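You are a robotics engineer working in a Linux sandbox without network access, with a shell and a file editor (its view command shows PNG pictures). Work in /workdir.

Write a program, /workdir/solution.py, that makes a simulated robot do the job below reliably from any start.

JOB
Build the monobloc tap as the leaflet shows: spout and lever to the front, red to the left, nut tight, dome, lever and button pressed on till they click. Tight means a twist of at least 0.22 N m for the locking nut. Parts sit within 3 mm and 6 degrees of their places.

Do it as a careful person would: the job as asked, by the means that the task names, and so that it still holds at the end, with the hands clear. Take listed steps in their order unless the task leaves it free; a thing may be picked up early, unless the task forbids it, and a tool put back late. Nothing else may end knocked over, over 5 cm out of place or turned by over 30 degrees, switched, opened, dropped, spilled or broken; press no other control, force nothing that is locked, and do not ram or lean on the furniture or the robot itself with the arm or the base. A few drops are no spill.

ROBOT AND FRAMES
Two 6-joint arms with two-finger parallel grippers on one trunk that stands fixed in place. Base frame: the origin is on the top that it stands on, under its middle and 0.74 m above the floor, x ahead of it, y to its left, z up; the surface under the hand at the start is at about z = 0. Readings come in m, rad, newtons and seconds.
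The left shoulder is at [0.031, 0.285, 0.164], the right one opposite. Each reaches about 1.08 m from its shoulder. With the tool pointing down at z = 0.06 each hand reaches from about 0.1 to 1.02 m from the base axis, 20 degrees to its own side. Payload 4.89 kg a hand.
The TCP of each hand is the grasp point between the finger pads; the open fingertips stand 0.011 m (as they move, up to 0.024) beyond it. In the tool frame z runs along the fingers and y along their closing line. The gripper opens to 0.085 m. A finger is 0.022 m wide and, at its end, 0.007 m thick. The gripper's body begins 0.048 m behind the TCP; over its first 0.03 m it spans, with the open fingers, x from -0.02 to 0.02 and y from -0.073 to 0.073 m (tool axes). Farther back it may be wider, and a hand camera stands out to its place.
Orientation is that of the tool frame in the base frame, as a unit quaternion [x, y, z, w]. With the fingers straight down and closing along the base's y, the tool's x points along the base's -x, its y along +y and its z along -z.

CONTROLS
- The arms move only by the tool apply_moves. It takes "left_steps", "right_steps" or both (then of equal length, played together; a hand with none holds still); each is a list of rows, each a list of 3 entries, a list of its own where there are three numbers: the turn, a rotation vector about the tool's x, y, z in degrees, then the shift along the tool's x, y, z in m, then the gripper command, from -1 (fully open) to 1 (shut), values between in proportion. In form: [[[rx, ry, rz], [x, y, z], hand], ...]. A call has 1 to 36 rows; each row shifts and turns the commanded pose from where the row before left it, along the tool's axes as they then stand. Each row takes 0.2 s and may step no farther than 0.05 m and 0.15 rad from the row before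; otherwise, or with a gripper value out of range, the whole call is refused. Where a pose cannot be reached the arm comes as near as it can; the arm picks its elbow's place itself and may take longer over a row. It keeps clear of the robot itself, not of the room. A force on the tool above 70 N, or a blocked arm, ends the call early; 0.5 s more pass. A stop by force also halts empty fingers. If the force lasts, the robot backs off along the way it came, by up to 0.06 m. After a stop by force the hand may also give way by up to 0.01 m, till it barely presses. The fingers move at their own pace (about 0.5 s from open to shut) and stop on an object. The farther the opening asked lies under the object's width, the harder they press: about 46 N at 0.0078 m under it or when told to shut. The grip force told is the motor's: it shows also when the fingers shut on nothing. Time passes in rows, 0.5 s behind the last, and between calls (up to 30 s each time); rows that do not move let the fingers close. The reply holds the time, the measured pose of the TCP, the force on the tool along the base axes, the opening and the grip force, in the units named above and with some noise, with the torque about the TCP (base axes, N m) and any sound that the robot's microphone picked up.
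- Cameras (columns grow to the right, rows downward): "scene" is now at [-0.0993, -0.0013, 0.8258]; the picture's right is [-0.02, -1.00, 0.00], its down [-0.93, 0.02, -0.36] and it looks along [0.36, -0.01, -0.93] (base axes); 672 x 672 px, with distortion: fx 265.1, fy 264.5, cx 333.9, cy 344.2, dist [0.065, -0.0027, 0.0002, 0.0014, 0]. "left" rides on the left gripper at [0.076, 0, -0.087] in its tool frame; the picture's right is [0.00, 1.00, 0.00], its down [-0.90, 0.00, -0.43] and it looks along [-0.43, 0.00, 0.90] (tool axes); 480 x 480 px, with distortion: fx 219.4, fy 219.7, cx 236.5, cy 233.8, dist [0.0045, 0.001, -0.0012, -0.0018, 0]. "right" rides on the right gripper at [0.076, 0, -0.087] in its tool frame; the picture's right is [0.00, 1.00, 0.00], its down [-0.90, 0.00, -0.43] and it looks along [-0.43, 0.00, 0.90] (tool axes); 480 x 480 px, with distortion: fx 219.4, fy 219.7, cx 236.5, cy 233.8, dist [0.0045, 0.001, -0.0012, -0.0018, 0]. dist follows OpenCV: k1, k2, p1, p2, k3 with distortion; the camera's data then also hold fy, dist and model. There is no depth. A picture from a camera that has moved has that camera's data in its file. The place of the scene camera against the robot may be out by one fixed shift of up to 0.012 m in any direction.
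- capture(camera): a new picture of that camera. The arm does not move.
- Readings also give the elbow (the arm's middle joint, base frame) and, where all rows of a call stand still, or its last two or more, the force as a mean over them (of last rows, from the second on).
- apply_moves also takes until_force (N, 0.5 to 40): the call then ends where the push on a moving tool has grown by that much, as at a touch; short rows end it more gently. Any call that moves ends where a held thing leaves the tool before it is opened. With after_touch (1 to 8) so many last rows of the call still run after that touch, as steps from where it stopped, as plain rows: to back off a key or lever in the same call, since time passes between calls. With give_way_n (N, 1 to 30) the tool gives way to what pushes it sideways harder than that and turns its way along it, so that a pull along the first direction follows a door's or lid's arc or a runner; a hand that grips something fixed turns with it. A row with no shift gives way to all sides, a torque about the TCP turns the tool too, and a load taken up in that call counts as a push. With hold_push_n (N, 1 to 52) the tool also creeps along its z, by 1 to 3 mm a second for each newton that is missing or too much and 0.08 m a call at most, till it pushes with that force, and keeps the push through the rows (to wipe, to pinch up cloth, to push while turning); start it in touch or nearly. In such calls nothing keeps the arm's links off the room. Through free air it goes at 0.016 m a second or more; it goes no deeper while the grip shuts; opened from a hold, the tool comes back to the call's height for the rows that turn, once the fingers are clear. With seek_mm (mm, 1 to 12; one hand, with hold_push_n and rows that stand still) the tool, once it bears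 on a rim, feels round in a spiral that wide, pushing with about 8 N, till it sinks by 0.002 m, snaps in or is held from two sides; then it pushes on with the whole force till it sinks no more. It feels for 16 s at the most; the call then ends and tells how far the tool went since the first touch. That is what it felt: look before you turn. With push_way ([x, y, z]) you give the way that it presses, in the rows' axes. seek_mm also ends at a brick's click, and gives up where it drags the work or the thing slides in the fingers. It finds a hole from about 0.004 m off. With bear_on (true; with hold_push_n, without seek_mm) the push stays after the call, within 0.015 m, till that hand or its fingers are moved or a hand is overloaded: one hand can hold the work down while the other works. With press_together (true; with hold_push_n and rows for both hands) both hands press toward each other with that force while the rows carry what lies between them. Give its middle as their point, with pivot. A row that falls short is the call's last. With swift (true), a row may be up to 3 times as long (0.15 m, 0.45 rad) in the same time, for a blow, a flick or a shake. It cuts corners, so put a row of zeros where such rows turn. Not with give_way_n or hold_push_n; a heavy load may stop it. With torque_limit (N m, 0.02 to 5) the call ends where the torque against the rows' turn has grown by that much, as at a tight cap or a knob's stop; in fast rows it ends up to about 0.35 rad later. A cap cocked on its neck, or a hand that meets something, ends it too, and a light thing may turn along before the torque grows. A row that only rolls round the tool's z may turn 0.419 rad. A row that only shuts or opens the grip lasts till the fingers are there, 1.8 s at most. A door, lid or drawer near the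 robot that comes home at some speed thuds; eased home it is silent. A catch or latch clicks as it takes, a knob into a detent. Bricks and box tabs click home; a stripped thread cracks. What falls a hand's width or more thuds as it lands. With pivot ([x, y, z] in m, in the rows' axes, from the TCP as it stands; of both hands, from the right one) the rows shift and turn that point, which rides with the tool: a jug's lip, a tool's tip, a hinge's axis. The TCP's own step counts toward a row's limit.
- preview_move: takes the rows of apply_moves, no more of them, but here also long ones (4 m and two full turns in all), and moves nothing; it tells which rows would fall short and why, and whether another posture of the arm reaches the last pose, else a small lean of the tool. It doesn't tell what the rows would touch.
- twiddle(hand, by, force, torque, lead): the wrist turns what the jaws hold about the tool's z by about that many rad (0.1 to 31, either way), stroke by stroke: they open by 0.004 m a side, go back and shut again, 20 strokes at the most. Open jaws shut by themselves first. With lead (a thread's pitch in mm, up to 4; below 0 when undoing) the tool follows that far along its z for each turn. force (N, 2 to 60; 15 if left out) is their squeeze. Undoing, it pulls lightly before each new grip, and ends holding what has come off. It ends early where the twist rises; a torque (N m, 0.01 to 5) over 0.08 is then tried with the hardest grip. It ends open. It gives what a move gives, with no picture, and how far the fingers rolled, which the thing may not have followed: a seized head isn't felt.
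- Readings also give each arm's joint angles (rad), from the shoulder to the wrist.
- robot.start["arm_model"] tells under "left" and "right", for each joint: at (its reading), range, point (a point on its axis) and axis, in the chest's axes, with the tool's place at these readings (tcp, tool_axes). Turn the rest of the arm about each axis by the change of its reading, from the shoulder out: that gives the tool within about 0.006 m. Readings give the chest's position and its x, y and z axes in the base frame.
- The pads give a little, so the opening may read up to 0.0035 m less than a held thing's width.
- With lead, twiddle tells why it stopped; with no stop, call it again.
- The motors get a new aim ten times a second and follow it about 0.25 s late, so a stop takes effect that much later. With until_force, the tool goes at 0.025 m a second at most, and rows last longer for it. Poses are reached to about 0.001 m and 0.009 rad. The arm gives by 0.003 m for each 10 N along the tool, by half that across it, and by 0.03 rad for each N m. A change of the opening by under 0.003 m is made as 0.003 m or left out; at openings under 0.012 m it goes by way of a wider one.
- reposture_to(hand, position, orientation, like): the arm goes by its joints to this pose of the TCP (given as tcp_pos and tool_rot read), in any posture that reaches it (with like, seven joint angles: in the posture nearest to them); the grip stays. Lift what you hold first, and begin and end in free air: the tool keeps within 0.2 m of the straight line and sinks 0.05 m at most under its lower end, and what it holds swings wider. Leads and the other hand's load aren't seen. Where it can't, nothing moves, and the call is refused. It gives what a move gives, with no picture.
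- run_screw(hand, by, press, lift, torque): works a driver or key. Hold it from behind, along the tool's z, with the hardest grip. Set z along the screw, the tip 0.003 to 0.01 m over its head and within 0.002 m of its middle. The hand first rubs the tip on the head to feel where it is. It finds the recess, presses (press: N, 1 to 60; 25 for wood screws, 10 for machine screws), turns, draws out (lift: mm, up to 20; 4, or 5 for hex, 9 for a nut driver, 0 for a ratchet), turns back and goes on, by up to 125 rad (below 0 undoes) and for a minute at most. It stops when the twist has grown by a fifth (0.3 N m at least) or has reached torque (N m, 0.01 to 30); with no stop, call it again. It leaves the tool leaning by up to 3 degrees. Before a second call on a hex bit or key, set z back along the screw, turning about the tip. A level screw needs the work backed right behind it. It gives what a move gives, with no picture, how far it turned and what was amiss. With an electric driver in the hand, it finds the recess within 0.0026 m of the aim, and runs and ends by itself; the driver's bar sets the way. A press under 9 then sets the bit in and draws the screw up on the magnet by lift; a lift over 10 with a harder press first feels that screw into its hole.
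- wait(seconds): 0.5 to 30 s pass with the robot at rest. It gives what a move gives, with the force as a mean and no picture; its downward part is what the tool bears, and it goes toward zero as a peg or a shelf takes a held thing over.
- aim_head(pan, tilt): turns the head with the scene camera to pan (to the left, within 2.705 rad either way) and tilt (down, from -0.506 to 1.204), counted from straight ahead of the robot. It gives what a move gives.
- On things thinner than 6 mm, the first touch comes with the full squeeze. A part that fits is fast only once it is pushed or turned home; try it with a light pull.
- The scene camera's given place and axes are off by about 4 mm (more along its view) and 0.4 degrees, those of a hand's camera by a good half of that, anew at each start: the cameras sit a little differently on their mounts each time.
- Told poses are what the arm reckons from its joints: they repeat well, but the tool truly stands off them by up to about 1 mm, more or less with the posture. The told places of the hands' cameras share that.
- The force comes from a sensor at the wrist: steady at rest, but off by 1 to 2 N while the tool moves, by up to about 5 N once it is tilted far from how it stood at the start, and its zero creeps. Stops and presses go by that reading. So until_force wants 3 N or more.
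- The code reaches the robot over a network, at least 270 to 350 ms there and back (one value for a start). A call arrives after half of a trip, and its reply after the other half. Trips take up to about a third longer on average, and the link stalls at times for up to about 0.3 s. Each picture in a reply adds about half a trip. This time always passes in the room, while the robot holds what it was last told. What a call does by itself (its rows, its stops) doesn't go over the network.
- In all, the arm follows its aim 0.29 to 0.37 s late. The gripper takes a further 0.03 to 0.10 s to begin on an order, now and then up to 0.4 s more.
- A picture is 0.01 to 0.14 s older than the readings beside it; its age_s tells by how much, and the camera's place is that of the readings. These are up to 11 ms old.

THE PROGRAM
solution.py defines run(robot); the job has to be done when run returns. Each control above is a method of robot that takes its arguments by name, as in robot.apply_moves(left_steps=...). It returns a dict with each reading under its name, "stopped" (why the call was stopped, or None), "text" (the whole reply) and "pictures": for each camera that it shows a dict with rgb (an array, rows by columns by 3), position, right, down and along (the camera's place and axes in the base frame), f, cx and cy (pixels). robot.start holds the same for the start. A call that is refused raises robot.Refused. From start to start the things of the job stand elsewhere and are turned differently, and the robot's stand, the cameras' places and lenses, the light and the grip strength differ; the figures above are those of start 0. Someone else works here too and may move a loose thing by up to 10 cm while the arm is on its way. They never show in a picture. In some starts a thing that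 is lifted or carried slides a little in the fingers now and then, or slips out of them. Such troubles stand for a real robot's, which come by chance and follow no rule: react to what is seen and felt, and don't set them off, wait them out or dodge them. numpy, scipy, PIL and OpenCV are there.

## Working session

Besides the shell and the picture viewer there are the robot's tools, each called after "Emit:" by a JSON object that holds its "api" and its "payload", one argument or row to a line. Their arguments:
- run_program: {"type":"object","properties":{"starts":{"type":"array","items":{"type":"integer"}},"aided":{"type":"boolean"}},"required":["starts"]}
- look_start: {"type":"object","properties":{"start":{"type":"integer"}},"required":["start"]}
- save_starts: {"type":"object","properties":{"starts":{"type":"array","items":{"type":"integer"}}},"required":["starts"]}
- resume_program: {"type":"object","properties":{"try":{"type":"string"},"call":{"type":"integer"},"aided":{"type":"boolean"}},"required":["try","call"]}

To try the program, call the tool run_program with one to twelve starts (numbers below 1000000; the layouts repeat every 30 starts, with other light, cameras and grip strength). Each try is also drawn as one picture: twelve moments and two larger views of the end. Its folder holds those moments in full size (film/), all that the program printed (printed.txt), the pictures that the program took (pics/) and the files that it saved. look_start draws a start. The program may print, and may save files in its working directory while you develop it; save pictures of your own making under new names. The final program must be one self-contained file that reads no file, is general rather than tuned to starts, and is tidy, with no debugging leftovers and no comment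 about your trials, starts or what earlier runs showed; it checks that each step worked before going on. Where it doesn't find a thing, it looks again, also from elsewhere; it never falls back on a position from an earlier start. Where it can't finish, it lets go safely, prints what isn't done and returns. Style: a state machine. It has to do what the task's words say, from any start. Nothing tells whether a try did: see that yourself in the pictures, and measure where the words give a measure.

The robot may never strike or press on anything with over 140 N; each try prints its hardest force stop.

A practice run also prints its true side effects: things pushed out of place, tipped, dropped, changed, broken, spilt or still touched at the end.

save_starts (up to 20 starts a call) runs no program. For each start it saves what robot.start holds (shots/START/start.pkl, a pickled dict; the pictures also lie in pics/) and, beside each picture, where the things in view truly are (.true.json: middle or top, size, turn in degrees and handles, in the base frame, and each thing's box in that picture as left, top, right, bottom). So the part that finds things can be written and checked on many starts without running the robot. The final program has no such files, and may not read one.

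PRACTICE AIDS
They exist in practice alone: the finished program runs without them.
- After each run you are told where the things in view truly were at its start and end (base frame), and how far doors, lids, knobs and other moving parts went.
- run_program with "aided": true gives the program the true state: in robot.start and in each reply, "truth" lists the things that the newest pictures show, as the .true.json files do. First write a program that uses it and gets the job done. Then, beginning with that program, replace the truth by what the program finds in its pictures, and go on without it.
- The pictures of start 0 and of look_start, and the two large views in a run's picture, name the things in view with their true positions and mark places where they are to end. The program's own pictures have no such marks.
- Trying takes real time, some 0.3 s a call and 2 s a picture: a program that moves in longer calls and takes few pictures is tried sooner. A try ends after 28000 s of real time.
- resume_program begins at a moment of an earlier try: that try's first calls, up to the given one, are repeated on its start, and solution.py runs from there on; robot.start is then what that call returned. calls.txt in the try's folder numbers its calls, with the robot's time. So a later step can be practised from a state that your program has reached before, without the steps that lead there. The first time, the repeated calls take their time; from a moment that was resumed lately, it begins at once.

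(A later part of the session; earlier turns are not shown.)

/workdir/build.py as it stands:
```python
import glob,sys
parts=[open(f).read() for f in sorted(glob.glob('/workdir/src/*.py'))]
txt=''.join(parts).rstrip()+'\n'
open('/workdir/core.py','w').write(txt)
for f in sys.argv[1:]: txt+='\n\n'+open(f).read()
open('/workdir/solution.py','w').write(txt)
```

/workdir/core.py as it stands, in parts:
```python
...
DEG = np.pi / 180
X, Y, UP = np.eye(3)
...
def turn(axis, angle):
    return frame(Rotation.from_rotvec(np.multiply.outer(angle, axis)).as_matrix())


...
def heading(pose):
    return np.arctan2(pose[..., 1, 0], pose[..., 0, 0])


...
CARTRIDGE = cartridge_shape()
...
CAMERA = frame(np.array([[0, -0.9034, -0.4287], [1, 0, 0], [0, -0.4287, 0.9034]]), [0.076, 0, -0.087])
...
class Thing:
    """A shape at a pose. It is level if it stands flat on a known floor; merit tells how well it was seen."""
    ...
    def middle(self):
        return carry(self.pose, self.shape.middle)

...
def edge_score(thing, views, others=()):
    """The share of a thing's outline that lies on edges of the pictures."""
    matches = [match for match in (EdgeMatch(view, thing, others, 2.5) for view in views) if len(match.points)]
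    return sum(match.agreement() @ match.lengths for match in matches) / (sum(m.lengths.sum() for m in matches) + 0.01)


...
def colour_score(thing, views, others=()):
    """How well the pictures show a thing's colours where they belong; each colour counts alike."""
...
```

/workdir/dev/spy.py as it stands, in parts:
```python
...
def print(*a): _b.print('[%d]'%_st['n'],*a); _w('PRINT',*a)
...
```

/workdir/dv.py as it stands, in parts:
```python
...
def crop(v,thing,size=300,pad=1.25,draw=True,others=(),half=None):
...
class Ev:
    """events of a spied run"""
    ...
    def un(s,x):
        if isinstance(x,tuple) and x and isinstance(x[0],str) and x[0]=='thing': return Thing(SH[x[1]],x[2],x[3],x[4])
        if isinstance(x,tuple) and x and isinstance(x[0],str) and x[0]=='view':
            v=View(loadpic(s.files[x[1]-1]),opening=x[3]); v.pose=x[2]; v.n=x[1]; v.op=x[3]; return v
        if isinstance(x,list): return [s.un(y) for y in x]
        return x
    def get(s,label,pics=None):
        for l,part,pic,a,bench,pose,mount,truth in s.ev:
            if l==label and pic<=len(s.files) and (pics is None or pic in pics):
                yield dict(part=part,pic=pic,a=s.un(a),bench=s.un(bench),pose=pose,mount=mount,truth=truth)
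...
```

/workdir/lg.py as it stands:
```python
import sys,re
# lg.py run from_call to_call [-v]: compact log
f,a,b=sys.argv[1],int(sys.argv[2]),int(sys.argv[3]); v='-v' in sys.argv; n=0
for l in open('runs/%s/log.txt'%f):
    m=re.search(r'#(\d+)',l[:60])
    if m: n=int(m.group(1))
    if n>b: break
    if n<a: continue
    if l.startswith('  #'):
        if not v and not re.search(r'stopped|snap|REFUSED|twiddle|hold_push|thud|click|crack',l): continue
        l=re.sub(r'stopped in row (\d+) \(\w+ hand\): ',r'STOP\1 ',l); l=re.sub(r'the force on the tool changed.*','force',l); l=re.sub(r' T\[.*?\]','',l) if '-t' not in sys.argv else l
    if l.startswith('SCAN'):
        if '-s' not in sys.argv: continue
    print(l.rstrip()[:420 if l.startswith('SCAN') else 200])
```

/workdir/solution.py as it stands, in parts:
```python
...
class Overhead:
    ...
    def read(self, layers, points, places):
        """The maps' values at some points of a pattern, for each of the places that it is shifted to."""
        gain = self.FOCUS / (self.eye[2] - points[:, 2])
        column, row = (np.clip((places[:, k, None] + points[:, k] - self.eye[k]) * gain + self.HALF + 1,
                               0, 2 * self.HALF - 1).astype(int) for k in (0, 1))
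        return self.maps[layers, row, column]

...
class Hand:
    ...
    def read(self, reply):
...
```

```bash
cd /workdir && python3 build.py dev/spy.py && python3 -c "import ast;ast.parse(open('solution.py').read())"
```

```text
(no output)
```

Emit:
{"api": "run_program", "payload": {
  "starts": [1,4],
  "aided": true
}}

```text
start 1: the program ran to its end; ended at 1176 s after 508 calls; force stops 0; side effects: none; picture: runs/019_start1/film.png
truly, at the start (base frame, m): chrome base ring middle [0.468, 0.045, 0.005], turned 41.0 degrees; bearing ring middle [0.215, -0.065, 0.004], turned 100.0 degrees; bearing ring middle [0.167, 0.246, 0.004], turned 146.0 degrees; swivel spout middle [0.393, -0.186, 0.056], turned -100.0 degrees; tap cartridge middle [0.492, 0.164, 0.033], turned 153.0 degrees; locking nut middle [0.325, 0.077, 0.013], turned -113.0 degrees; chrome dome middle [0.329, 0.334, 0.018], turned -108.0 degrees; tap lever middle [0.492, -0.375, 0.018], turned 53.0 degrees; red and blue button middle [0.274, -0.327, 0.005], turned -3.0 degrees; leaflet middle [0.642, -0.028, 0.133], turned -94.0 degrees; spout rest middle [0.392, -0.186, 0.031], turned -100.0 degrees; mixer tap carton middle [0.655, -0.465, 0.035], turned -93.0 degrees
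truly, at the end (base frame, m): chrome base ring middle [0.38, -0.035, 0.043], turned 5.0 degrees; bearing ring middle [0.38, -0.035, 0.052], turned -129.0 degrees; bearing ring middle [0.38, -0.035, 0.11], turned -143.0 degrees; swivel spout middle [0.36, -0.109, 0.102], turned -15.0 degrees; tap cartridge middle [0.38, -0.035, 0.137], turned -179.0 degrees; locking nut middle [0.38, -0.035, 0.139], turned -97.0 degrees; chrome dome middle [0.38, -0.035, 0.133], turned -160.0 degrees; tap lever middle [0.492, -0.375, 0.018], turned 53.0 degrees; red and blue button middle [0.274, -0.327, 0.005], turned -3.0 degrees; spout rest middle [0.392, -0.186, 0.031], turned -100.0 degrees; leaflet middle [0.642, -0.028, 0.133], turned -94.0 degrees
[182] dome: the left arm was stopped: stopped in row 2 (left hand): the held thing left the tool; the commanded pose is now the measured one
[228] dome: it doesn't show anywhere
[269] dome: no hand can take it where it lies
[311] dome: it doesn't show anywhere
[327] dome: no hand can take it where it lies
[363] dome: it doesn't show anywhere
[508] Not done: dome, lever, button

start 4: the program ran to its end; ended at 640 s after 265 calls; force stops 0; side effects: none; picture: runs/019_start4/film.png
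truly, at the start (base frame, m): chrome base ring middle [0.266, -0.038, 0.005], turned 51.0 degrees; bearing ring middle [0.449, 0.251, 0.004], turned 47.0 degrees; swivel spout middle [0.375, -0.178, 0.056], turned -73.0 degrees; tap cartridge middle [0.255, 0.157, 0.033], turned -153.0 degrees; locking nut middle [0.396, 0.136, 0.013], turned 16.0 degrees; chrome dome middle [0.447, 0.37, 0.018], turned -132.0 degrees; tap lever middle [0.257, -0.321, 0.018], turned -106.0 degrees; red and blue button middle [0.397, -0.342, 0.005], turned 26.0 degrees; leaflet middle [0.664, -0.035, 0.133], turned -90.0 degrees; spout rest middle [0.375, -0.178, 0.031], turned -73.0 degrees
truly, at the end (base frame, m): chrome base ring middle [0.38, -0.035, 0.043], turned 46.0 degrees; bearing ring middle [0.38, -0.035, 0.11], turned 89.0 degrees; bearing ring middle [0.38, -0.035, 0.052], turned 12.0 degrees; swivel spout middle [0.303, -0.035, 0.102], turned -90.0 degrees; tap cartridge middle [0.38, -0.035, 0.133], turned -90.0 degrees; locking nut middle [0.38, -0.035, 0.134], turned -5.0 degrees; chrome dome middle [0.38, -0.035, 0.132], turned -176.0 degrees; tap lever middle [0.344, -0.034, 0.168], turned -91.0 degrees; red and blue button middle [0.38, -0.035, 0.181], turned -92.0 degrees; mixer tap carton middle [0.655, -0.465, 0.035], turned -93.0 degrees
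[124] cartridge: it slipped out of the fingers
[265] The tap is built.
```

```bash
cd /workdir && python3 lg.py 019_start1 95 232
```

```text
TAKE ring(219.8 149.5 4.0 y0.1 t0.0 m0.69) ring(220.3 149.5 3.8 y0.4 t0.0 m0.51) TRUE(380 -35 52 y178 t0) TRUE(220 150 4 y-124 t0)
== bring upper bearing ring #101 cpu26
INSPECT pic30 ring(380.1 -34.9 153.9 y-4.8 t0.4 m0.00) ring(380.6 -35.4 152.1 y-4.8 t1.9 m0.58) False TRUE(380 -35 52 y178 t0) TRUE(380 -34 154 y-129 t1)
== insert upper bearing ring #104 cpu27
  #105 t249  l10 {'until_force': 5} -> 380.6 -35.9 128.6 F[-1.0, -0.2, 3.1] w50.8  STOP10 force
FELT True 0.1063 TRUE(380 -35 52 y178 t0) TRUE(380 -34 154 y-129 t1)
== examine upper bearing ring #106 cpu27
EXAMINE pic31 ring(379.9 -35.3 109.5 y-5.3 t0.0 m0.46) 0.1055 ring(379.2 -35.4 109.5 y-5.1 t0.1 m0.54) TRUE(380 -35 52 y178 t0) TRUE(380 -35 110 y-130 t1)
== approach cartridge #109 cpu27
== take cartridge #111 cpu27
TAKE cartridge(492.3 164.2 32.8 y-28.1 t0.1 m0.45) cartridge(492.6 164.4 32.7 y-28.6 t0.1 m0.37) TRUE(492 164 33 y-117 t0)
== bring cartridge #118 cpu27
INSPECT pic34 cartridge(380.5 -36.9 183.3 y0.0 t0.2 m0.00) cartridge(381.5 -37.0 181.5 y-0.0 t0.3 m0.42) False TRUE(380 -37 184 y-90 t0)
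== insert cartridge #121 cpu28
  #122 t281  l12 {'until_force': 5} -> 379.7 -35.5 178.4 F[-0.3, 0.5, 0.9] w8.6  STOP12 force
FELT True 0.1039 TRUE(380 -37 184 y-90 t0)
  #123 t287  l3 {'hold_push_n': 8, 'seek_mm': 5} -> 378.1 -34.7 178.3 F[-0.1, -0.9, 1.3] w8.6  STOP3 it sank and bears again, or is held from two sides; the comm
SOUGHT 0.1038 TRUE(380 -37 184 y-90 t0)
== examine cartridge #124 cpu28
EXAMINE pic35 cartridge(379.9 -35.3 132.5 y1.2 t0.0 m0.43) 0.0995 cartridge(380.1 -35.4 132.5 y-0.1 t0.1 m0.44) TRUE(379 -35 137 y-89 t3)
== press cartridge #127 cpu29
  #130 t298  l9 {'until_force': 5} -> 379.8 -35.2 194.1 F[-0.7, -0.3, 1.6] w0.0  STOP7 force
TOUCHED True 0.1040 0.1000 TRUE(379 -35 137 y-89 t3)
== approach locking nut #131 cpu29
== take locking nut #133 cpu29
TAKE nut(325.1 77.4 13.2 y-52.3 t0.0 m0.71) nut(325.3 77.4 13.1 y-52.7 t0.0 m0.65) TRUE(325 77 13 y-23 t0)
== bring locking nut #138 cpu29
INSPECT pic38 nut(379.5 -35.4 196.4 y-5.3 t0.3 m0.00) nut(380.0 -35.6 196.4 y-5.4 t0.7 m0.67) False TRUE(380 -35 197 y25 t0)
== insert locking nut #141 cpu30
  #142 t324  l13 {'until_force': 5} -> 379.4 -35.0 165.6 F[-0.1, -0.2, 1.0] w31.7  STOP13 force
FELT True 0.1256 TRUE(380 -35 197 y25 t0)
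== examine locking nut #143 cpu30
EXAMINE pic39 nut(379.9 -35.3 138.0 y-4.9 t0.0 m0.51) 0.1250 nut(380.0 -35.6 138.0 y-5.7 t0.0 m0.53) TRUE(380 -35 139 y25 t0)
== screw locking nut #146 cpu30
  #149 t347 twiddle l0 {'by': 24, 'force': 25, 'torque': 0.32, 'lead': 1.5} -> 379.9 -35.4 164.8 F[0.1, -1.0, 0.5] w47.9  the twist at the wrist rose to the torque asked for
TWIDDLED 0.3320 TRUE(380 -35 139 y25 t0)
== press locking nut #151 cpu30
  #155 t356  l5 {'until_force': 5} -> 380.0 -35.5 176.2 F[-0.4, -0.6, 1.3] w18.0  STOP5 force
TOUCHED True 0.1259 0.1210 TRUE(380 -35 139 y25 t0)
== approach dome #156 cpu30
== take dome #158 cpu31
TAKE dome(329.2 334.3 17.5 y1.7 t0.0 m0.54) dome(329.1 334.0 17.3 y3.0 t0.1 m0.52) TRUE(329 334 18 y-18 t0)
== bring dome #165 cpu31
INSPECT pic42 dome(378.8 -35.0 199.9 y-50.3 t0.3 m0.00) dome(379.8 -35.2 199.5 y-50.0 t0.4 m0.36) False TRUE(379 -35 200 y-71 t0)
== insert dome #169 cpu32
  #170 t388  l15 {'until_force': 5} -> 380.1 -35.3 144.2 F[-0.6, -0.5, 1.1] w52.9  STOP15 force
FELT True 0.1159 TRUE(379 -35 200 y-71 t0)
  #171 t390  l6 {'hold_push_n': 15} -> 380.0 -35.2 144.1 F[-3.5, 2.3, 15.3] w52.9
PUSHED 0.1158  TRUE(379 -35 200 y-71 t0)
== examine dome #172 cpu32
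EXAMINE pic43 dome(379.9 -35.3 134.5 y-49.8 t0.0 m0.60) 0.1170 dome(380.5 -35.4 134.5 y-50.3 t0.1 m0.63) TRUE(380 -35 133 y-71 t0)
== press dome #175 cpu32
  #178 t402  l10 {'until_force': 5} -> 380.1 -35.4 174.7 F[-0.4, -0.7, 1.5] w33.5  STOP9 force
TOUCHED True 0.1163 0.1145 TRUE(380 -35 133 y-71 t0)
  #179 t405  l8 {'hold_push_n': 28} -> 379.9 -35.9 174.6 F[-4.8, 4.4, 28.6] w31.3
PRESSED 28 0.1162  TRUE(380 -35 133 y-71 t0)
  #180 t407  l8 {'hold_push_n': 40} -> 379.8 -35.9 174.6 F[-6.6, 6.3, 38.5] w31.7
PRESSED 40 0.1162  TRUE(380 -35 133 y-71 t0)
  #181 t410  l8 {'hold_push_n': 52} -> 379.8 -36.2 174.7 F[-9.7, 7.8, 51.9] w32.4
PRESSED 52 0.1163  TRUE(380 -35 133 y-71 t0)
  #182 t411  l2  -> 379.7 -34.8 192.3 F[-0.2, -0.5, -0.3] w33.1  STOP2 the held thing left the tool; the commanded pose is now the
PRINT dome: the left arm was stopped: stopped in row 2 (left hand): the held thing left the tool; the commanded pose is now the measured one
== recover dome #182 cpu32
== locate dome #183 cpu32
PRINT dome: it doesn't show anywhere
== recover dome #228 cpu40
== locate dome #229 cpu40
```

```bash
cd /workdir && python3 lg.py 019_start4 30 270
```

```text
== bring base ring #34 cpu17
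INSPECT pic13 base(378.8 -34.9 155.1 y-9.7 t0.2 m0.00) base(377.4 -35.3 155.9 y-9.7 t0.9 m0.73) False TRUE(379 -35 155 y132 t0)
== insert base ring #36 cpu18
  #37 t100  r15 {'until_force': 5} -> 379.2 -35.1 143.3 F[3.5, 0.3, -0.4] w56.4  STOP8 force
FELT True 0.1229 TRUE(379 -35 155 y132 t0)
  #38 t114  r3 {'hold_push_n': 8, 'seek_mm': 5} -> 379.7 -35.2 85.7 F[-0.7, 0.6, 0.6] w56.4  STOP3 it sank and bears again, or is held from two sides; the com
SOUGHT 0.0653 TRUE(379 -35 155 y132 t0)
== examine base ring #39 cpu18
EXAMINE pic14 base(379.0 -35.3 48.5 y-9.3 t0.1 m0.49) 0.0435 base(379.3 -35.2 48.5 y-9.2 t0.1 m0.49) TRUE(380 -35 43 y136 t0)
== approach lower bearing ring #42 cpu18
== take lower bearing ring #45 cpu19
TAKE ring(449.1 250.7 3.9 y0.1 t0.0 m0.69) ring(449.6 250.7 3.8 y1.1 t0.0 m0.53) TRUE(449 251 4 y137 t0)
== bring lower bearing ring #51 cpu19
INSPECT pic17 ring(379.0 -35.6 153.6 y-35.2 t0.2 m0.00) ring(379.5 -35.6 154.1 y-35.2 t0.4 m0.52) False TRUE(379 -35 154 y101 t0)
== insert lower bearing ring #54 cpu20
FELT False 0.0770 TRUE(379 -35 154 y101 t0)
== examine lower bearing ring #56 cpu20
EXAMINE pic18 ring(380.1 -35.6 51.5 y-35.2 t0.1 m0.46) 0.0475 ring(379.0 -35.2 51.5 y-35.2 t0.1 m0.63) TRUE(380 -35 52 y102 t0)
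== approach spout #59 cpu20
== take spout #61 cpu20
TAKE spout(375.9 -178.9 55.4 y16.6 t0.8 m0.69 L) spout(375.0 -179.1 55.5 y16.6 t1.0 m0.67 L) TRUE(375 -178 56 y17 t0)
== bring spout #69 cpu20
INSPECT pic21 spout(304.8 -35.5 193.5 y-0.1 t0.3 m0.00) spout(305.1 -35.6 192.3 y-0.5 t1.1 m0.63) False TRUE(305 -35 194 y0 t1)
== insert spout #74 cpu21
  #75 t185  l20 {'until_force': 5} -> 324.3 -35.5 178.4 F[-0.6, -0.6, -2.0] w20.8  STOP6 force
FELT True 0.1289 TRUE(305 -35 194 y0 t1)
  #76 t193  l3 {'hold_push_n': 8, 'seek_mm': 5} -> 323.3 -35.5 105.5 F[0.0, 0.4, 0.0] w20.8  STOP3 it sank and bears again, or is held from two sides; the comm
SOUGHT 0.0565 TRUE(305 -35 194 y0 t1)
== examine spout #77 cpu21
EXAMINE pic22 spout(304.5 -36.0 100.4 y0.3 t0.1 m0.64) 0.0555 spout(303.6 -35.9 100.4 y0.4 t0.1 m0.69) TRUE(303 -35 102 y0 t1)
== approach upper bearing ring #80 cpu22
== take upper bearing ring #84 cpu23
TAKE ring(164.2 316.0 4.0 y0.1 t0.0 m0.86) ring(164.3 315.6 3.7 y0.9 t0.0 m0.73) TRUE(164 315 4 y-161 t0) TRUE(380 -35 52 y102 t0)
== set_down upper bearing ring #92 cpu23
INSPECT pic25 ring(340.4 270.6 23.3 y15.1 t0.2 m0.00) ring(341.1 270.8 22.8 y14.6 t0.4 m0.73) False TRUE(341 271 24 y-146 t0) TRUE(380 -35 52 y102 t0)
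  #95 t226  l5 {'until_force': 4} -> 341.6 268.6 24.6 F[-0.9, 0.9, 2.9] w50.8  STOP5 force
== approach upper bearing ring #98 cpu25
== take upper bearing ring #100 cpu25
TAKE ring(340.7 270.2 3.9 y0.3 t0.0 m0.70) ring(341.4 270.3 3.8 y0.1 t0.0 m0.53) TRUE(341 271 4 y-146 t0) TRUE(380 -35 52 y102 t0)
== bring upper bearing ring #107 cpu26
INSPECT pic29 ring(380.2 -36.3 152.7 y-34.6 t0.4 m0.00) ring(381.8 -36.7 150.8 y-34.5 t2.1 m0.53) False TRUE(380 -36 153 y179 t0) TRUE(380 -35 52 y102 t0)
== insert upper bearing ring #110 cpu26
  #111 t256  l10 {'until_force': 5} -> 380.7 -35.9 150.1 F[0.1, -1.0, 0.5] w50.0  STOP7 force
FELT True 0.1277 TRUE(380 -36 153 y179 t0) TRUE(380 -35 52 y102 t0)
  #112 t271  l3 {'hold_push_n': 8, 'seek_mm': 5} -> 380.0 -35.7 127.9 F[0.3, -0.7, 2.9] w50.0  STOP3 it sank and bears again, or is held from two sides; the comm
SOUGHT 0.1055 TRUE(380 -36 153 y179 t0) TRUE(380 -35 52 y102 t0)
== examine upper bearing ring #113 cpu26
EXAMINE pic30 ring(380.1 -35.6 109.5 y-38.2 t0.1 m0.40) 0.1055 ring(379.2 -35.4 109.5 y-37.9 t0.1 m0.50) TRUE(380 -35 110 y176 t1) TRUE(380 -35 52 y102 t0)
== approach cartridge #116 cpu27
== take cartridge #118 cpu27
TAKE cartridge(254.7 157.3 32.9 y-62.5 t0.1 m0.56) cartridge(255.1 157.2 32.8 y-62.7 t0.1 m0.40) TRUE(255 157 33 y-63 t0)
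== bring cartridge #123 cpu27
  #124 t293  l16  -> 345.5 19.0 221.4 F[0.4, -0.4, 1.3] w0.0 thud STOP14 the held thing left the tool; the commanded pose is now the
PRINT cartridge: it slipped out of the fingers
== recover cartridge #124 cpu27
== locate cartridge #125 cpu27
== approach cartridge #131 cpu32
== take cartridge #133 cpu32
TAKE cartridge(320.8 67.9 32.9 y-45.2 t0.0 m0.60) cartridge(321.1 68.2 32.9 y-46.1 t0.1 m0.41) TRUE(321 69 33 y-46 t0)
== bring cartridge #139 cpu32
INSPECT pic38 cartridge(379.4 -36.3 182.6 y-0.1 t0.2 m0.00) cartridge(380.4 -36.3 181.5 y-0.2 t0.1 m0.44) False TRUE(380 -36 183 y0 t0)
== insert cartridge #144 cpu33
  #145 t330  l12 {'until_force': 5} -> 380.2 -35.2 174.0 F[0.9, -1.1, 1.8] w8.8  STOP12 force
FELT True 0.0998 TRUE(380 -36 183 y0 t0)
== examine cartridge #146 cpu33
EXAMINE pic39 cartridge(380.1 -35.6 134.0 y0.3 t0.1 m0.66) 0.1010 cartridge(380.0 -35.3 134.0 y0.6 t0.1 m0.69) TRUE(380 -35 133 y0 t0)
== press cartridge #149 cpu33
  #152 t342  l9 {'until_force': 5} -> 380.2 -36.1 189.9 F[0.9, -1.2, 1.8] w0.0  STOP9 force
TOUCHED True 0.0998 0.1000 TRUE(380 -35 133 y0 t0)
== approach locking nut #153 cpu33
== take locking nut #155 cpu34
TAKE nut(395.9 135.4 12.7 y16.3 t0.0 m0.71) nut(396.1 135.7 12.8 y16.3 t0.1 m0.61) TRUE(396 136 13 y106 t0)
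== bring locking nut #160 cpu34
INSPECT pic42 nut(379.0 -36.3 196.6 y-5.0 t0.2 m0.00) nut(379.5 -35.9 196.6 y-5.0 t0.5 m0.64) False TRUE(379 -36 197 y85 t0)
== insert locking nut #163 cpu35
  #164 t366  l13 {'until_force': 5} -> 380.0 -35.9 164.9 F[1.4, -0.6, 1.5] w31.6  STOP13 force
FELT True 0.1253 TRUE(379 -36 197 y85 t0)
== examine locking nut #165 cpu35
EXAMINE pic43 nut(380.1 -35.6 138.0 y-5.0 t0.1 m0.58) 0.1250 nut(380.1 -35.7 138.0 y-5.0 t0.1 m0.58) TRUE(380 -35 138 y85 t0)
== screw locking nut #168 cpu35
  #173 t444 twiddle l0 {'by': 24, 'force': 25, 'torque': 0.32, 'lead': 1.5} -> 379.6 -35.2 162.0 F[0.0, -1.0, 0.4] w48.0
TWIDDLED 18.5000 TRUE(380 -35 138 y85 t0)
  #174 t466 twiddle l0 {'by': 24, 'force': 25, 'torque': 0.32, 'lead': 1.5} -> 379.6 -35.5 162.5 F[0.4, -1.7, 1.1] w48.0  the twist at the wrist rose to the torque asked for
TWIDDLED 0.1570 TRUE(380 -35 138 y85 t0)
== press locking nut #176 cpu35
  #179 t473  l5 {'until_force': 5} -> 380.3 -35.4 171.5 F[0.6, -1.9, 2.0] w18.0  STOP5 force
TOUCHED True 0.1212 0.1210 TRUE(380 -35 138 y85 t0)
== approach dome #180 cpu35
== take dome #182 cpu36
TAKE dome(447.4 369.5 17.4 y-3.6 t0.0 m0.49) dome(447.4 370.1 17.3 y-3.0 t0.1 m0.51) TRUE(447 370 18 y-42 t0)
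== bring dome #187 cpu36
INSPECT pic46 dome(379.3 -34.8 201.5 y-50.0 t0.2 m0.00) dome(380.0 -35.0 201.1 y-50.0 t0.2 m0.39) False TRUE(380 -35 202 y-89 t0)
== insert dome #190 cpu37
  #191 t501  l15 {'until_force': 5} -> 380.2 -35.6 144.4 F[0.2, -0.9, 1.4] w52.8  STOP15 force
FELT True 0.1155 TRUE(380 -35 202 y-89 t0)
  #192 t503  l6 {'hold_push_n': 15} -> 380.1 -35.6 144.2 F[-2.7, 2.4, 15.3] w52.8
PUSHED 0.1153  TRUE(380 -35 202 y-89 t0)
== examine dome #193 cpu37
EXAMINE pic47 dome(380.1 -35.6 136.0 y-50.0 t0.1 m0.63) 0.1185 dome(380.1 -35.1 136.0 y-51.0 t0.1 m0.68) TRUE(380 -35 133 y-89 t0)
== press dome #196 cpu37
  #200 t516  l10 {'until_force': 5} -> 380.8 -35.8 174.2 F[-0.3, -0.9, 1.8] w32.4  STOP10 force
TOUCHED True 0.1158 0.1145 TRUE(380 -35 133 y-89 t0)
  #201 t519  l8 {'hold_push_n': 28} -> 380.0 -35.7 172.5 F[-3.8, 3.1, 26.9] w33.6 snap
PRESSED 28 0.1141 snap TRUE(380 -35 133 y-89 t0)
== approach lever #202 cpu37
== take lever #205 cpu37
TAKE lever(257.2 -321.6 17.8 y-15.6 t0.0 m0.73) lever(257.4 -321.3 17.6 y-15.4 t0.1 m0.69) TRUE(257 -321 18 y-16 t0)
== bring lever #210 cpu37
INSPECT pic50 lever(341.4 -35.1 203.4 y0.9 t0.4 m0.00) lever(341.4 -35.4 203.5 y1.3 t0.2 m0.70) False TRUE(341 -35 204 y0 t0)
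== insert lever #215 cpu38
  #216 t549  r8 {'until_force': 5} -> 380.3 -35.4 181.5 F[0.8, 0.7, 0.1] w39.6  STOP8 force
FELT True 0.1511 TRUE(341 -35 204 y0 t0)
  #217 t552  r6 {'hold_push_n': 15} -> 380.5 -35.2 181.3 F[1.3, 1.4, 13.7] w39.6
PUSHED 0.1509  TRUE(341 -35 204 y0 t0)
== examine lever #218 cpu38
EXAMINE pic51 lever(343.9 -35.2 170.3 y-0.1 t0.1 m0.63) 0.1525 lever(343.6 -34.3 170.4 y-1.2 t0.1 m0.68) TRUE(344 -34 169 y-1 t0)
== press lever #221 cpu38
  #226 t565  r5 {'until_force': 5} -> 379.4 -35.5 201.4 F[0.6, 0.6, 0.4] w16.0  STOP5 force
TOUCHED True 0.1521 0.1500 TRUE(344 -34 169 y-1 t0)
  #227 t567  r8 {'hold_push_n': 28} -> 379.5 -35.2 201.1 F[-4.8, -3.4, 26.5] w16.8
PRESSED 28 0.1518  TRUE(344 -34 169 y-1 t0)
  #228 t570  r8 {'hold_push_n': 40} -> 379.3 -34.9 200.0 F[-7.2, -3.0, 40.3] w14.8 snap
PRESSED 40 0.1507 snap TRUE(344 -34 169 y-1 t0)
== approach button #229 cpu39
== take button #231 cpu39
TAKE button(396.1 -342.2 4.5 y116.6 t0.0 m0.64) button(395.8 -342.2 4.5 y117.2 t0.0 m0.52) TRUE(397 -342 5 y116 t0)
== bring button #237 cpu39
INSPECT pic54 button(379.9 -34.4 206.6 y0.3 t0.6 m0.00) button(378.7 -34.7 206.1 y0.2 t3.7 m0.52) True TRUE(380 -35 207 y0 t1)
INSPECT pic55 button(378.2 -35.7 209.1 y0.3 t0.3 m0.00) button(378.2 -35.6 209.8 y0.4 t1.1 m0.50) False TRUE(379 -35 210 y0 t3)
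== insert button #242 cpu40
  #243 t601  r7 {'until_force': 5} -> 379.9 -35.7 203.2 F[0.5, 0.1, 0.8] w17.6  STOP7 force
FELT True 0.1770 TRUE(379 -35 210 y0 t3)
  #244 t603  r6 {'hold_push_n': 15} -> 380.3 -35.0 202.4 F[-2.6, -1.8, 15.9] w17.6
PUSHED 0.1762  TRUE(379 -35 210 y0 t3)
== examine button #245 cpu40
EXAMINE pic56 button(379.0 -35.3 182.0 y0.3 t0.1 m0.59) 0.1775 button(379.3 -35.1 182.0 y-1.2 t0.1 m0.63) TRUE(381 -35 182 y-2 t0)
== press button #248 cpu40
  #251 t614  r10 {'until_force': 5} -> 379.5 -35.1 210.3 F[0.4, 0.5, 0.9] w0.0  STOP9 force
TOUCHED True 0.1772 0.1750 TRUE(381 -35 182 y-2 t0)
  #252 t617  r8 {'hold_push_n': 28} -> 379.2 -35.1 208.7 F[-4.3, -3.2, 27.0] w0.0 snap
PRESSED 28 0.1756 snap TRUE(381 -35 182 y-2 t0)
== align  #253 cpu40
SPOUT pic57 spout(303.2 -33.0 100.0 y-2.0 t0.1 m0.49)
== align  #262 cpu41
SPOUT pic58 spout(302.9 -36.1 99.5 y0.3 t0.1 m0.55)
== finish  #264 cpu42
PRINT The tap is built.
```

```bash
cd /workdir && cat mont.py && cat > /tmp/a.py <<'E'
from dv import *
E_=Ev('019_start1'); ims=[]
for e in E_.get('scan'):
    for t in e['a'][1]:
        if t.shape is CARTRIDGE: print(e['pic'],t.middle.round(4),round(heading(t.pose)/DEG),round(t.merit,2))
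for lab,pics in (('scan',[32]),('take',[33]),('inspect',[34]),('examine',[35])):
    for e in E_.get(lab,pics):
        a=e['a']
        if lab=='scan': v=a[0][0]; t=[x for x in a[1] if x.shape is CARTRIDGE][0]
        elif lab=='take': v=E_.un(('view',33,e['pose']@CAMERA@e['mount'],0.023)); t=a[1]
        elif lab=='inspect': v,t=a[0],a[2]
        else: v,t=a[0],a[1]
        ims+=[crop(v,t,360,draw=False),crop(v,t,360)]
        print(lab,[ (round(edge_score(x,[v]),2),round(colour_score(x,[v]),2)) for x in [Thing(CARTRIDGE,t.pose@turn(UP,k*np.pi/2)) for k in range(4)]])
cv2.imwrite('v/a.png',np.vstack([np.hstack(ims[0::2]),np.hstack(ims[1::2])]))
E
PYTHONPATH=. python3 /tmp/a.py
```

```text
import sys,cv2,numpy as np
def mont(imgs,cols,path,labels=None):
    h=max(i.shape[0] for i in imgs); w=max(i.shape[1] for i in imgs)
    rows=(len(imgs)+cols-1)//cols
    M=np.zeros((rows*h,cols*w,3),np.uint8)
    for k,i in enumerate(imgs):
        if i.ndim==2: i=cv2.cvtColor(i,cv2.COLOR_GRAY2BGR)
        i=i.copy()
        if labels: cv2.putText(i,str(labels[k]),(4,18),0,0.55,(0,255,255),2)
        M[k//cols*h:k//cols*h+i.shape[0],k%cols*w:k%cols*w+i.shape[1]]=i
    cv2.imwrite(path,M)Traceback (most recent call last):
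  File "/tmp/a.py", line 1, in <module>
    from dv import *
  File "/workdir/dv.py", line 2, in <module>
    from core import *
  File "/workdir/core.py", line 10, in <module>
    import cv2
ModuleNotFoundError: No module named 'cv2'
```

View /workdir/v/a.png

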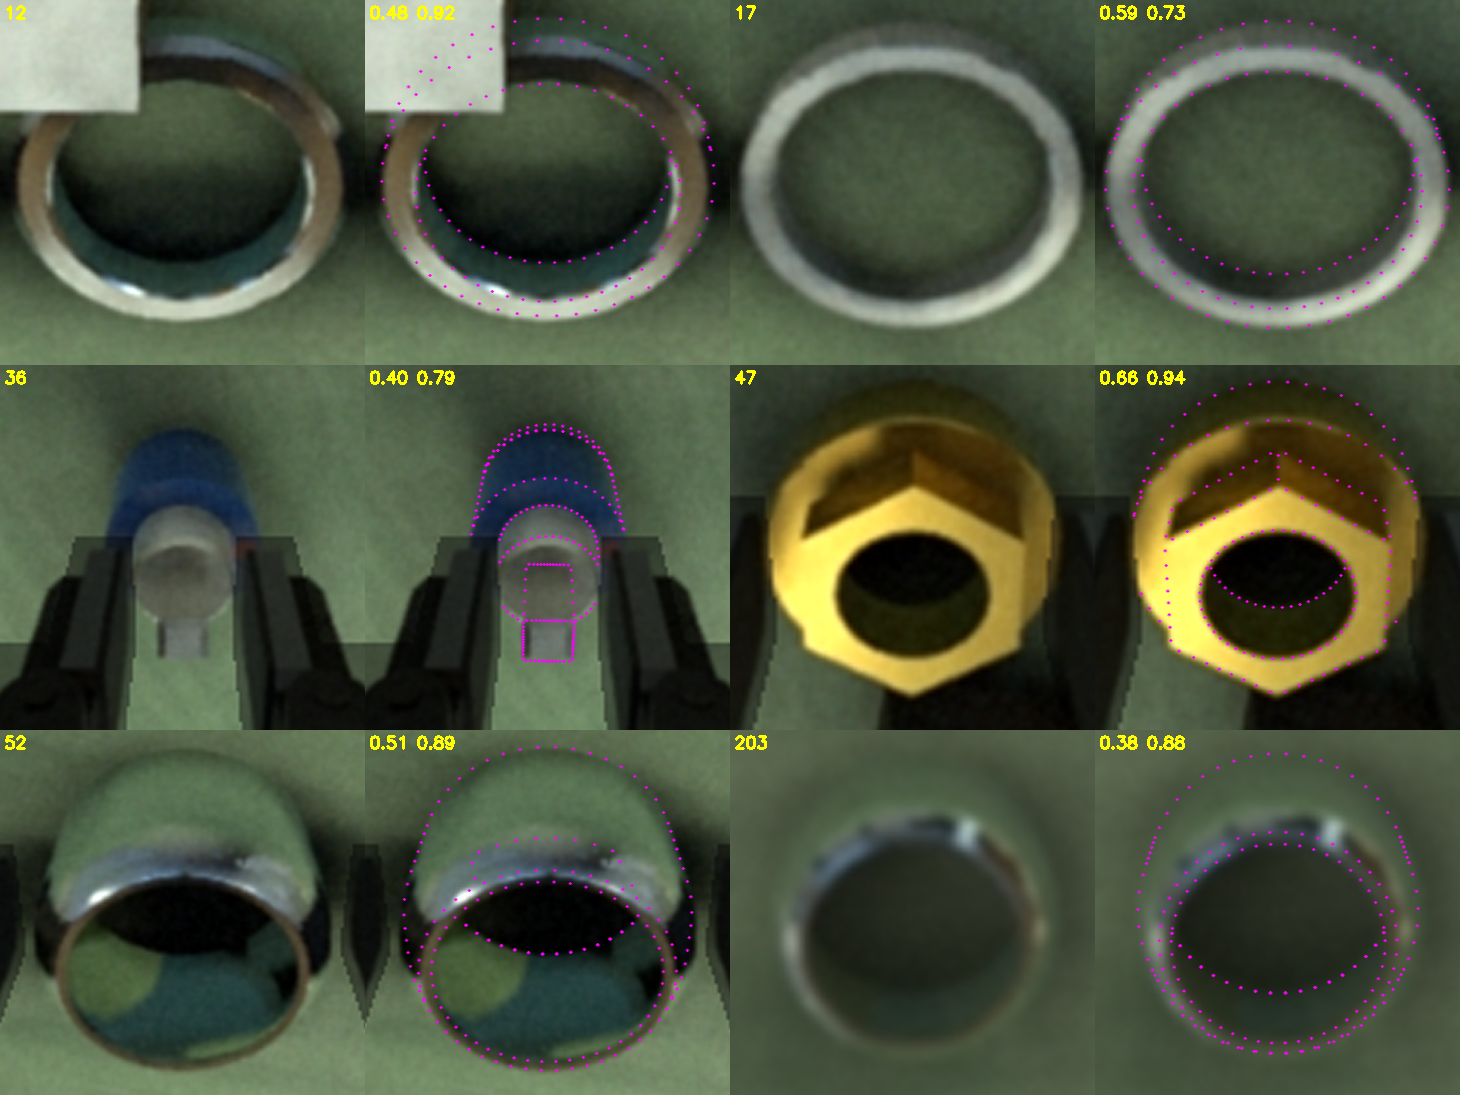

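```bash
cd /workdir && echo $PYTHONPATH; cat > py <<'E'
#!/bin/bash
cd /workdir; PYTHONPATH=/workdir:$PYTHONPATH exec python3 "$@"
E
chmod +x py; ./py /tmp/a.py
```

```text
10 [0.4919 0.1637 0.0329] -27 0.42
11 [0.4922 0.1631 0.0328] -29 0.43
15 [0.4922 0.1631 0.0328] -29 0.43
19 [0.4922 0.1631 0.0328] -29 0.43
23 [0.4922 0.1631 0.0328] -29 0.43
27 [0.4922 0.1631 0.0328] -29 0.43
28 [0.4922 0.1631 0.0328] -29 0.43
32 [0.4923 0.1642 0.0328] -28 0.45
scan [(np.float64(0.67), np.float64(0.56)), (np.float64(0.68), np.float64(0.54)), (np.float64(0.68), np.float64(0.57)), (np.float64(0.69), np.float64(0.83))]
take [(np.float64(0.44), np.float64(0.64)), (np.float64(0.42), np.float64(0.43)), (np.float64(0.42), np.float64(0.46)), (np.float64(0.44), np.float64(0.66))]
inspect [(np.float64(0.63), np.float64(0.44)), (np.float64(0.6), np.float64(0.38)), (np.float64(0.63), np.float64(0.46)), (np.float64(0.65), np.float64(0.53))]
examine [(np.float64(0.57), np.float64(0.47)), (np.float64(0.58), np.float64(0.46)), (np.float64(0.6), np.float64(0.49)), (np.float64(0.59), np.float64(0.7))]
```

View /workdir/v/a.png

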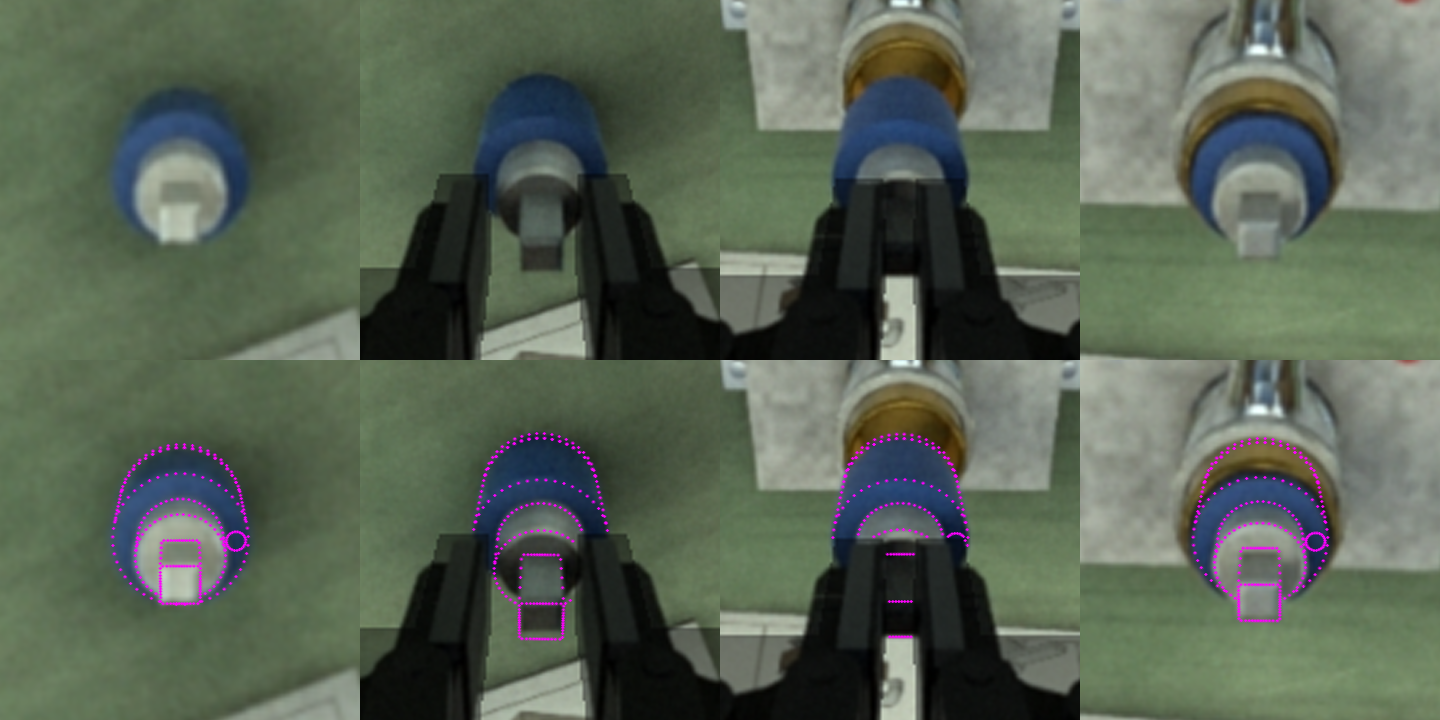

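```bash
cd /workdir && cat runs/019_start4/calls.txt | sed -n '240,256p' | cut -c1-200; ls runs/019_start4 runs/019_start4/film | head -40
```

```text
240 596.5 s apply_moves
241 596.8 s capture
242 598.4 s apply_moves
243 600.9 s apply_moves
244 603.1 s apply_moves
245 605.0 s apply_moves
246 606.3 s apply_moves
247 608.0 s apply_moves
248 608.4 s capture
249 610.4 s apply_moves
250 611.5 s apply_moves
251 614.1 s apply_moves
252 616.7 s apply_moves
253 618.0 s apply_moves
254 619.7 s apply_moves
255 620.0 s capture
256 623.0 s apply_moves
runs/019_start4:
calls.txt
events.pkl
film
film.png
log.txt
pics
printed.txt
solution.py

runs/019_start4/film:
00_0s.png
01_30s.png
02_49s.png
03_90s.png
04_134s.png
05_169s.png
06_205s.png
07_254s.png
08_318s.png
09_444s.png
10_524s.png
11_640s.png
```

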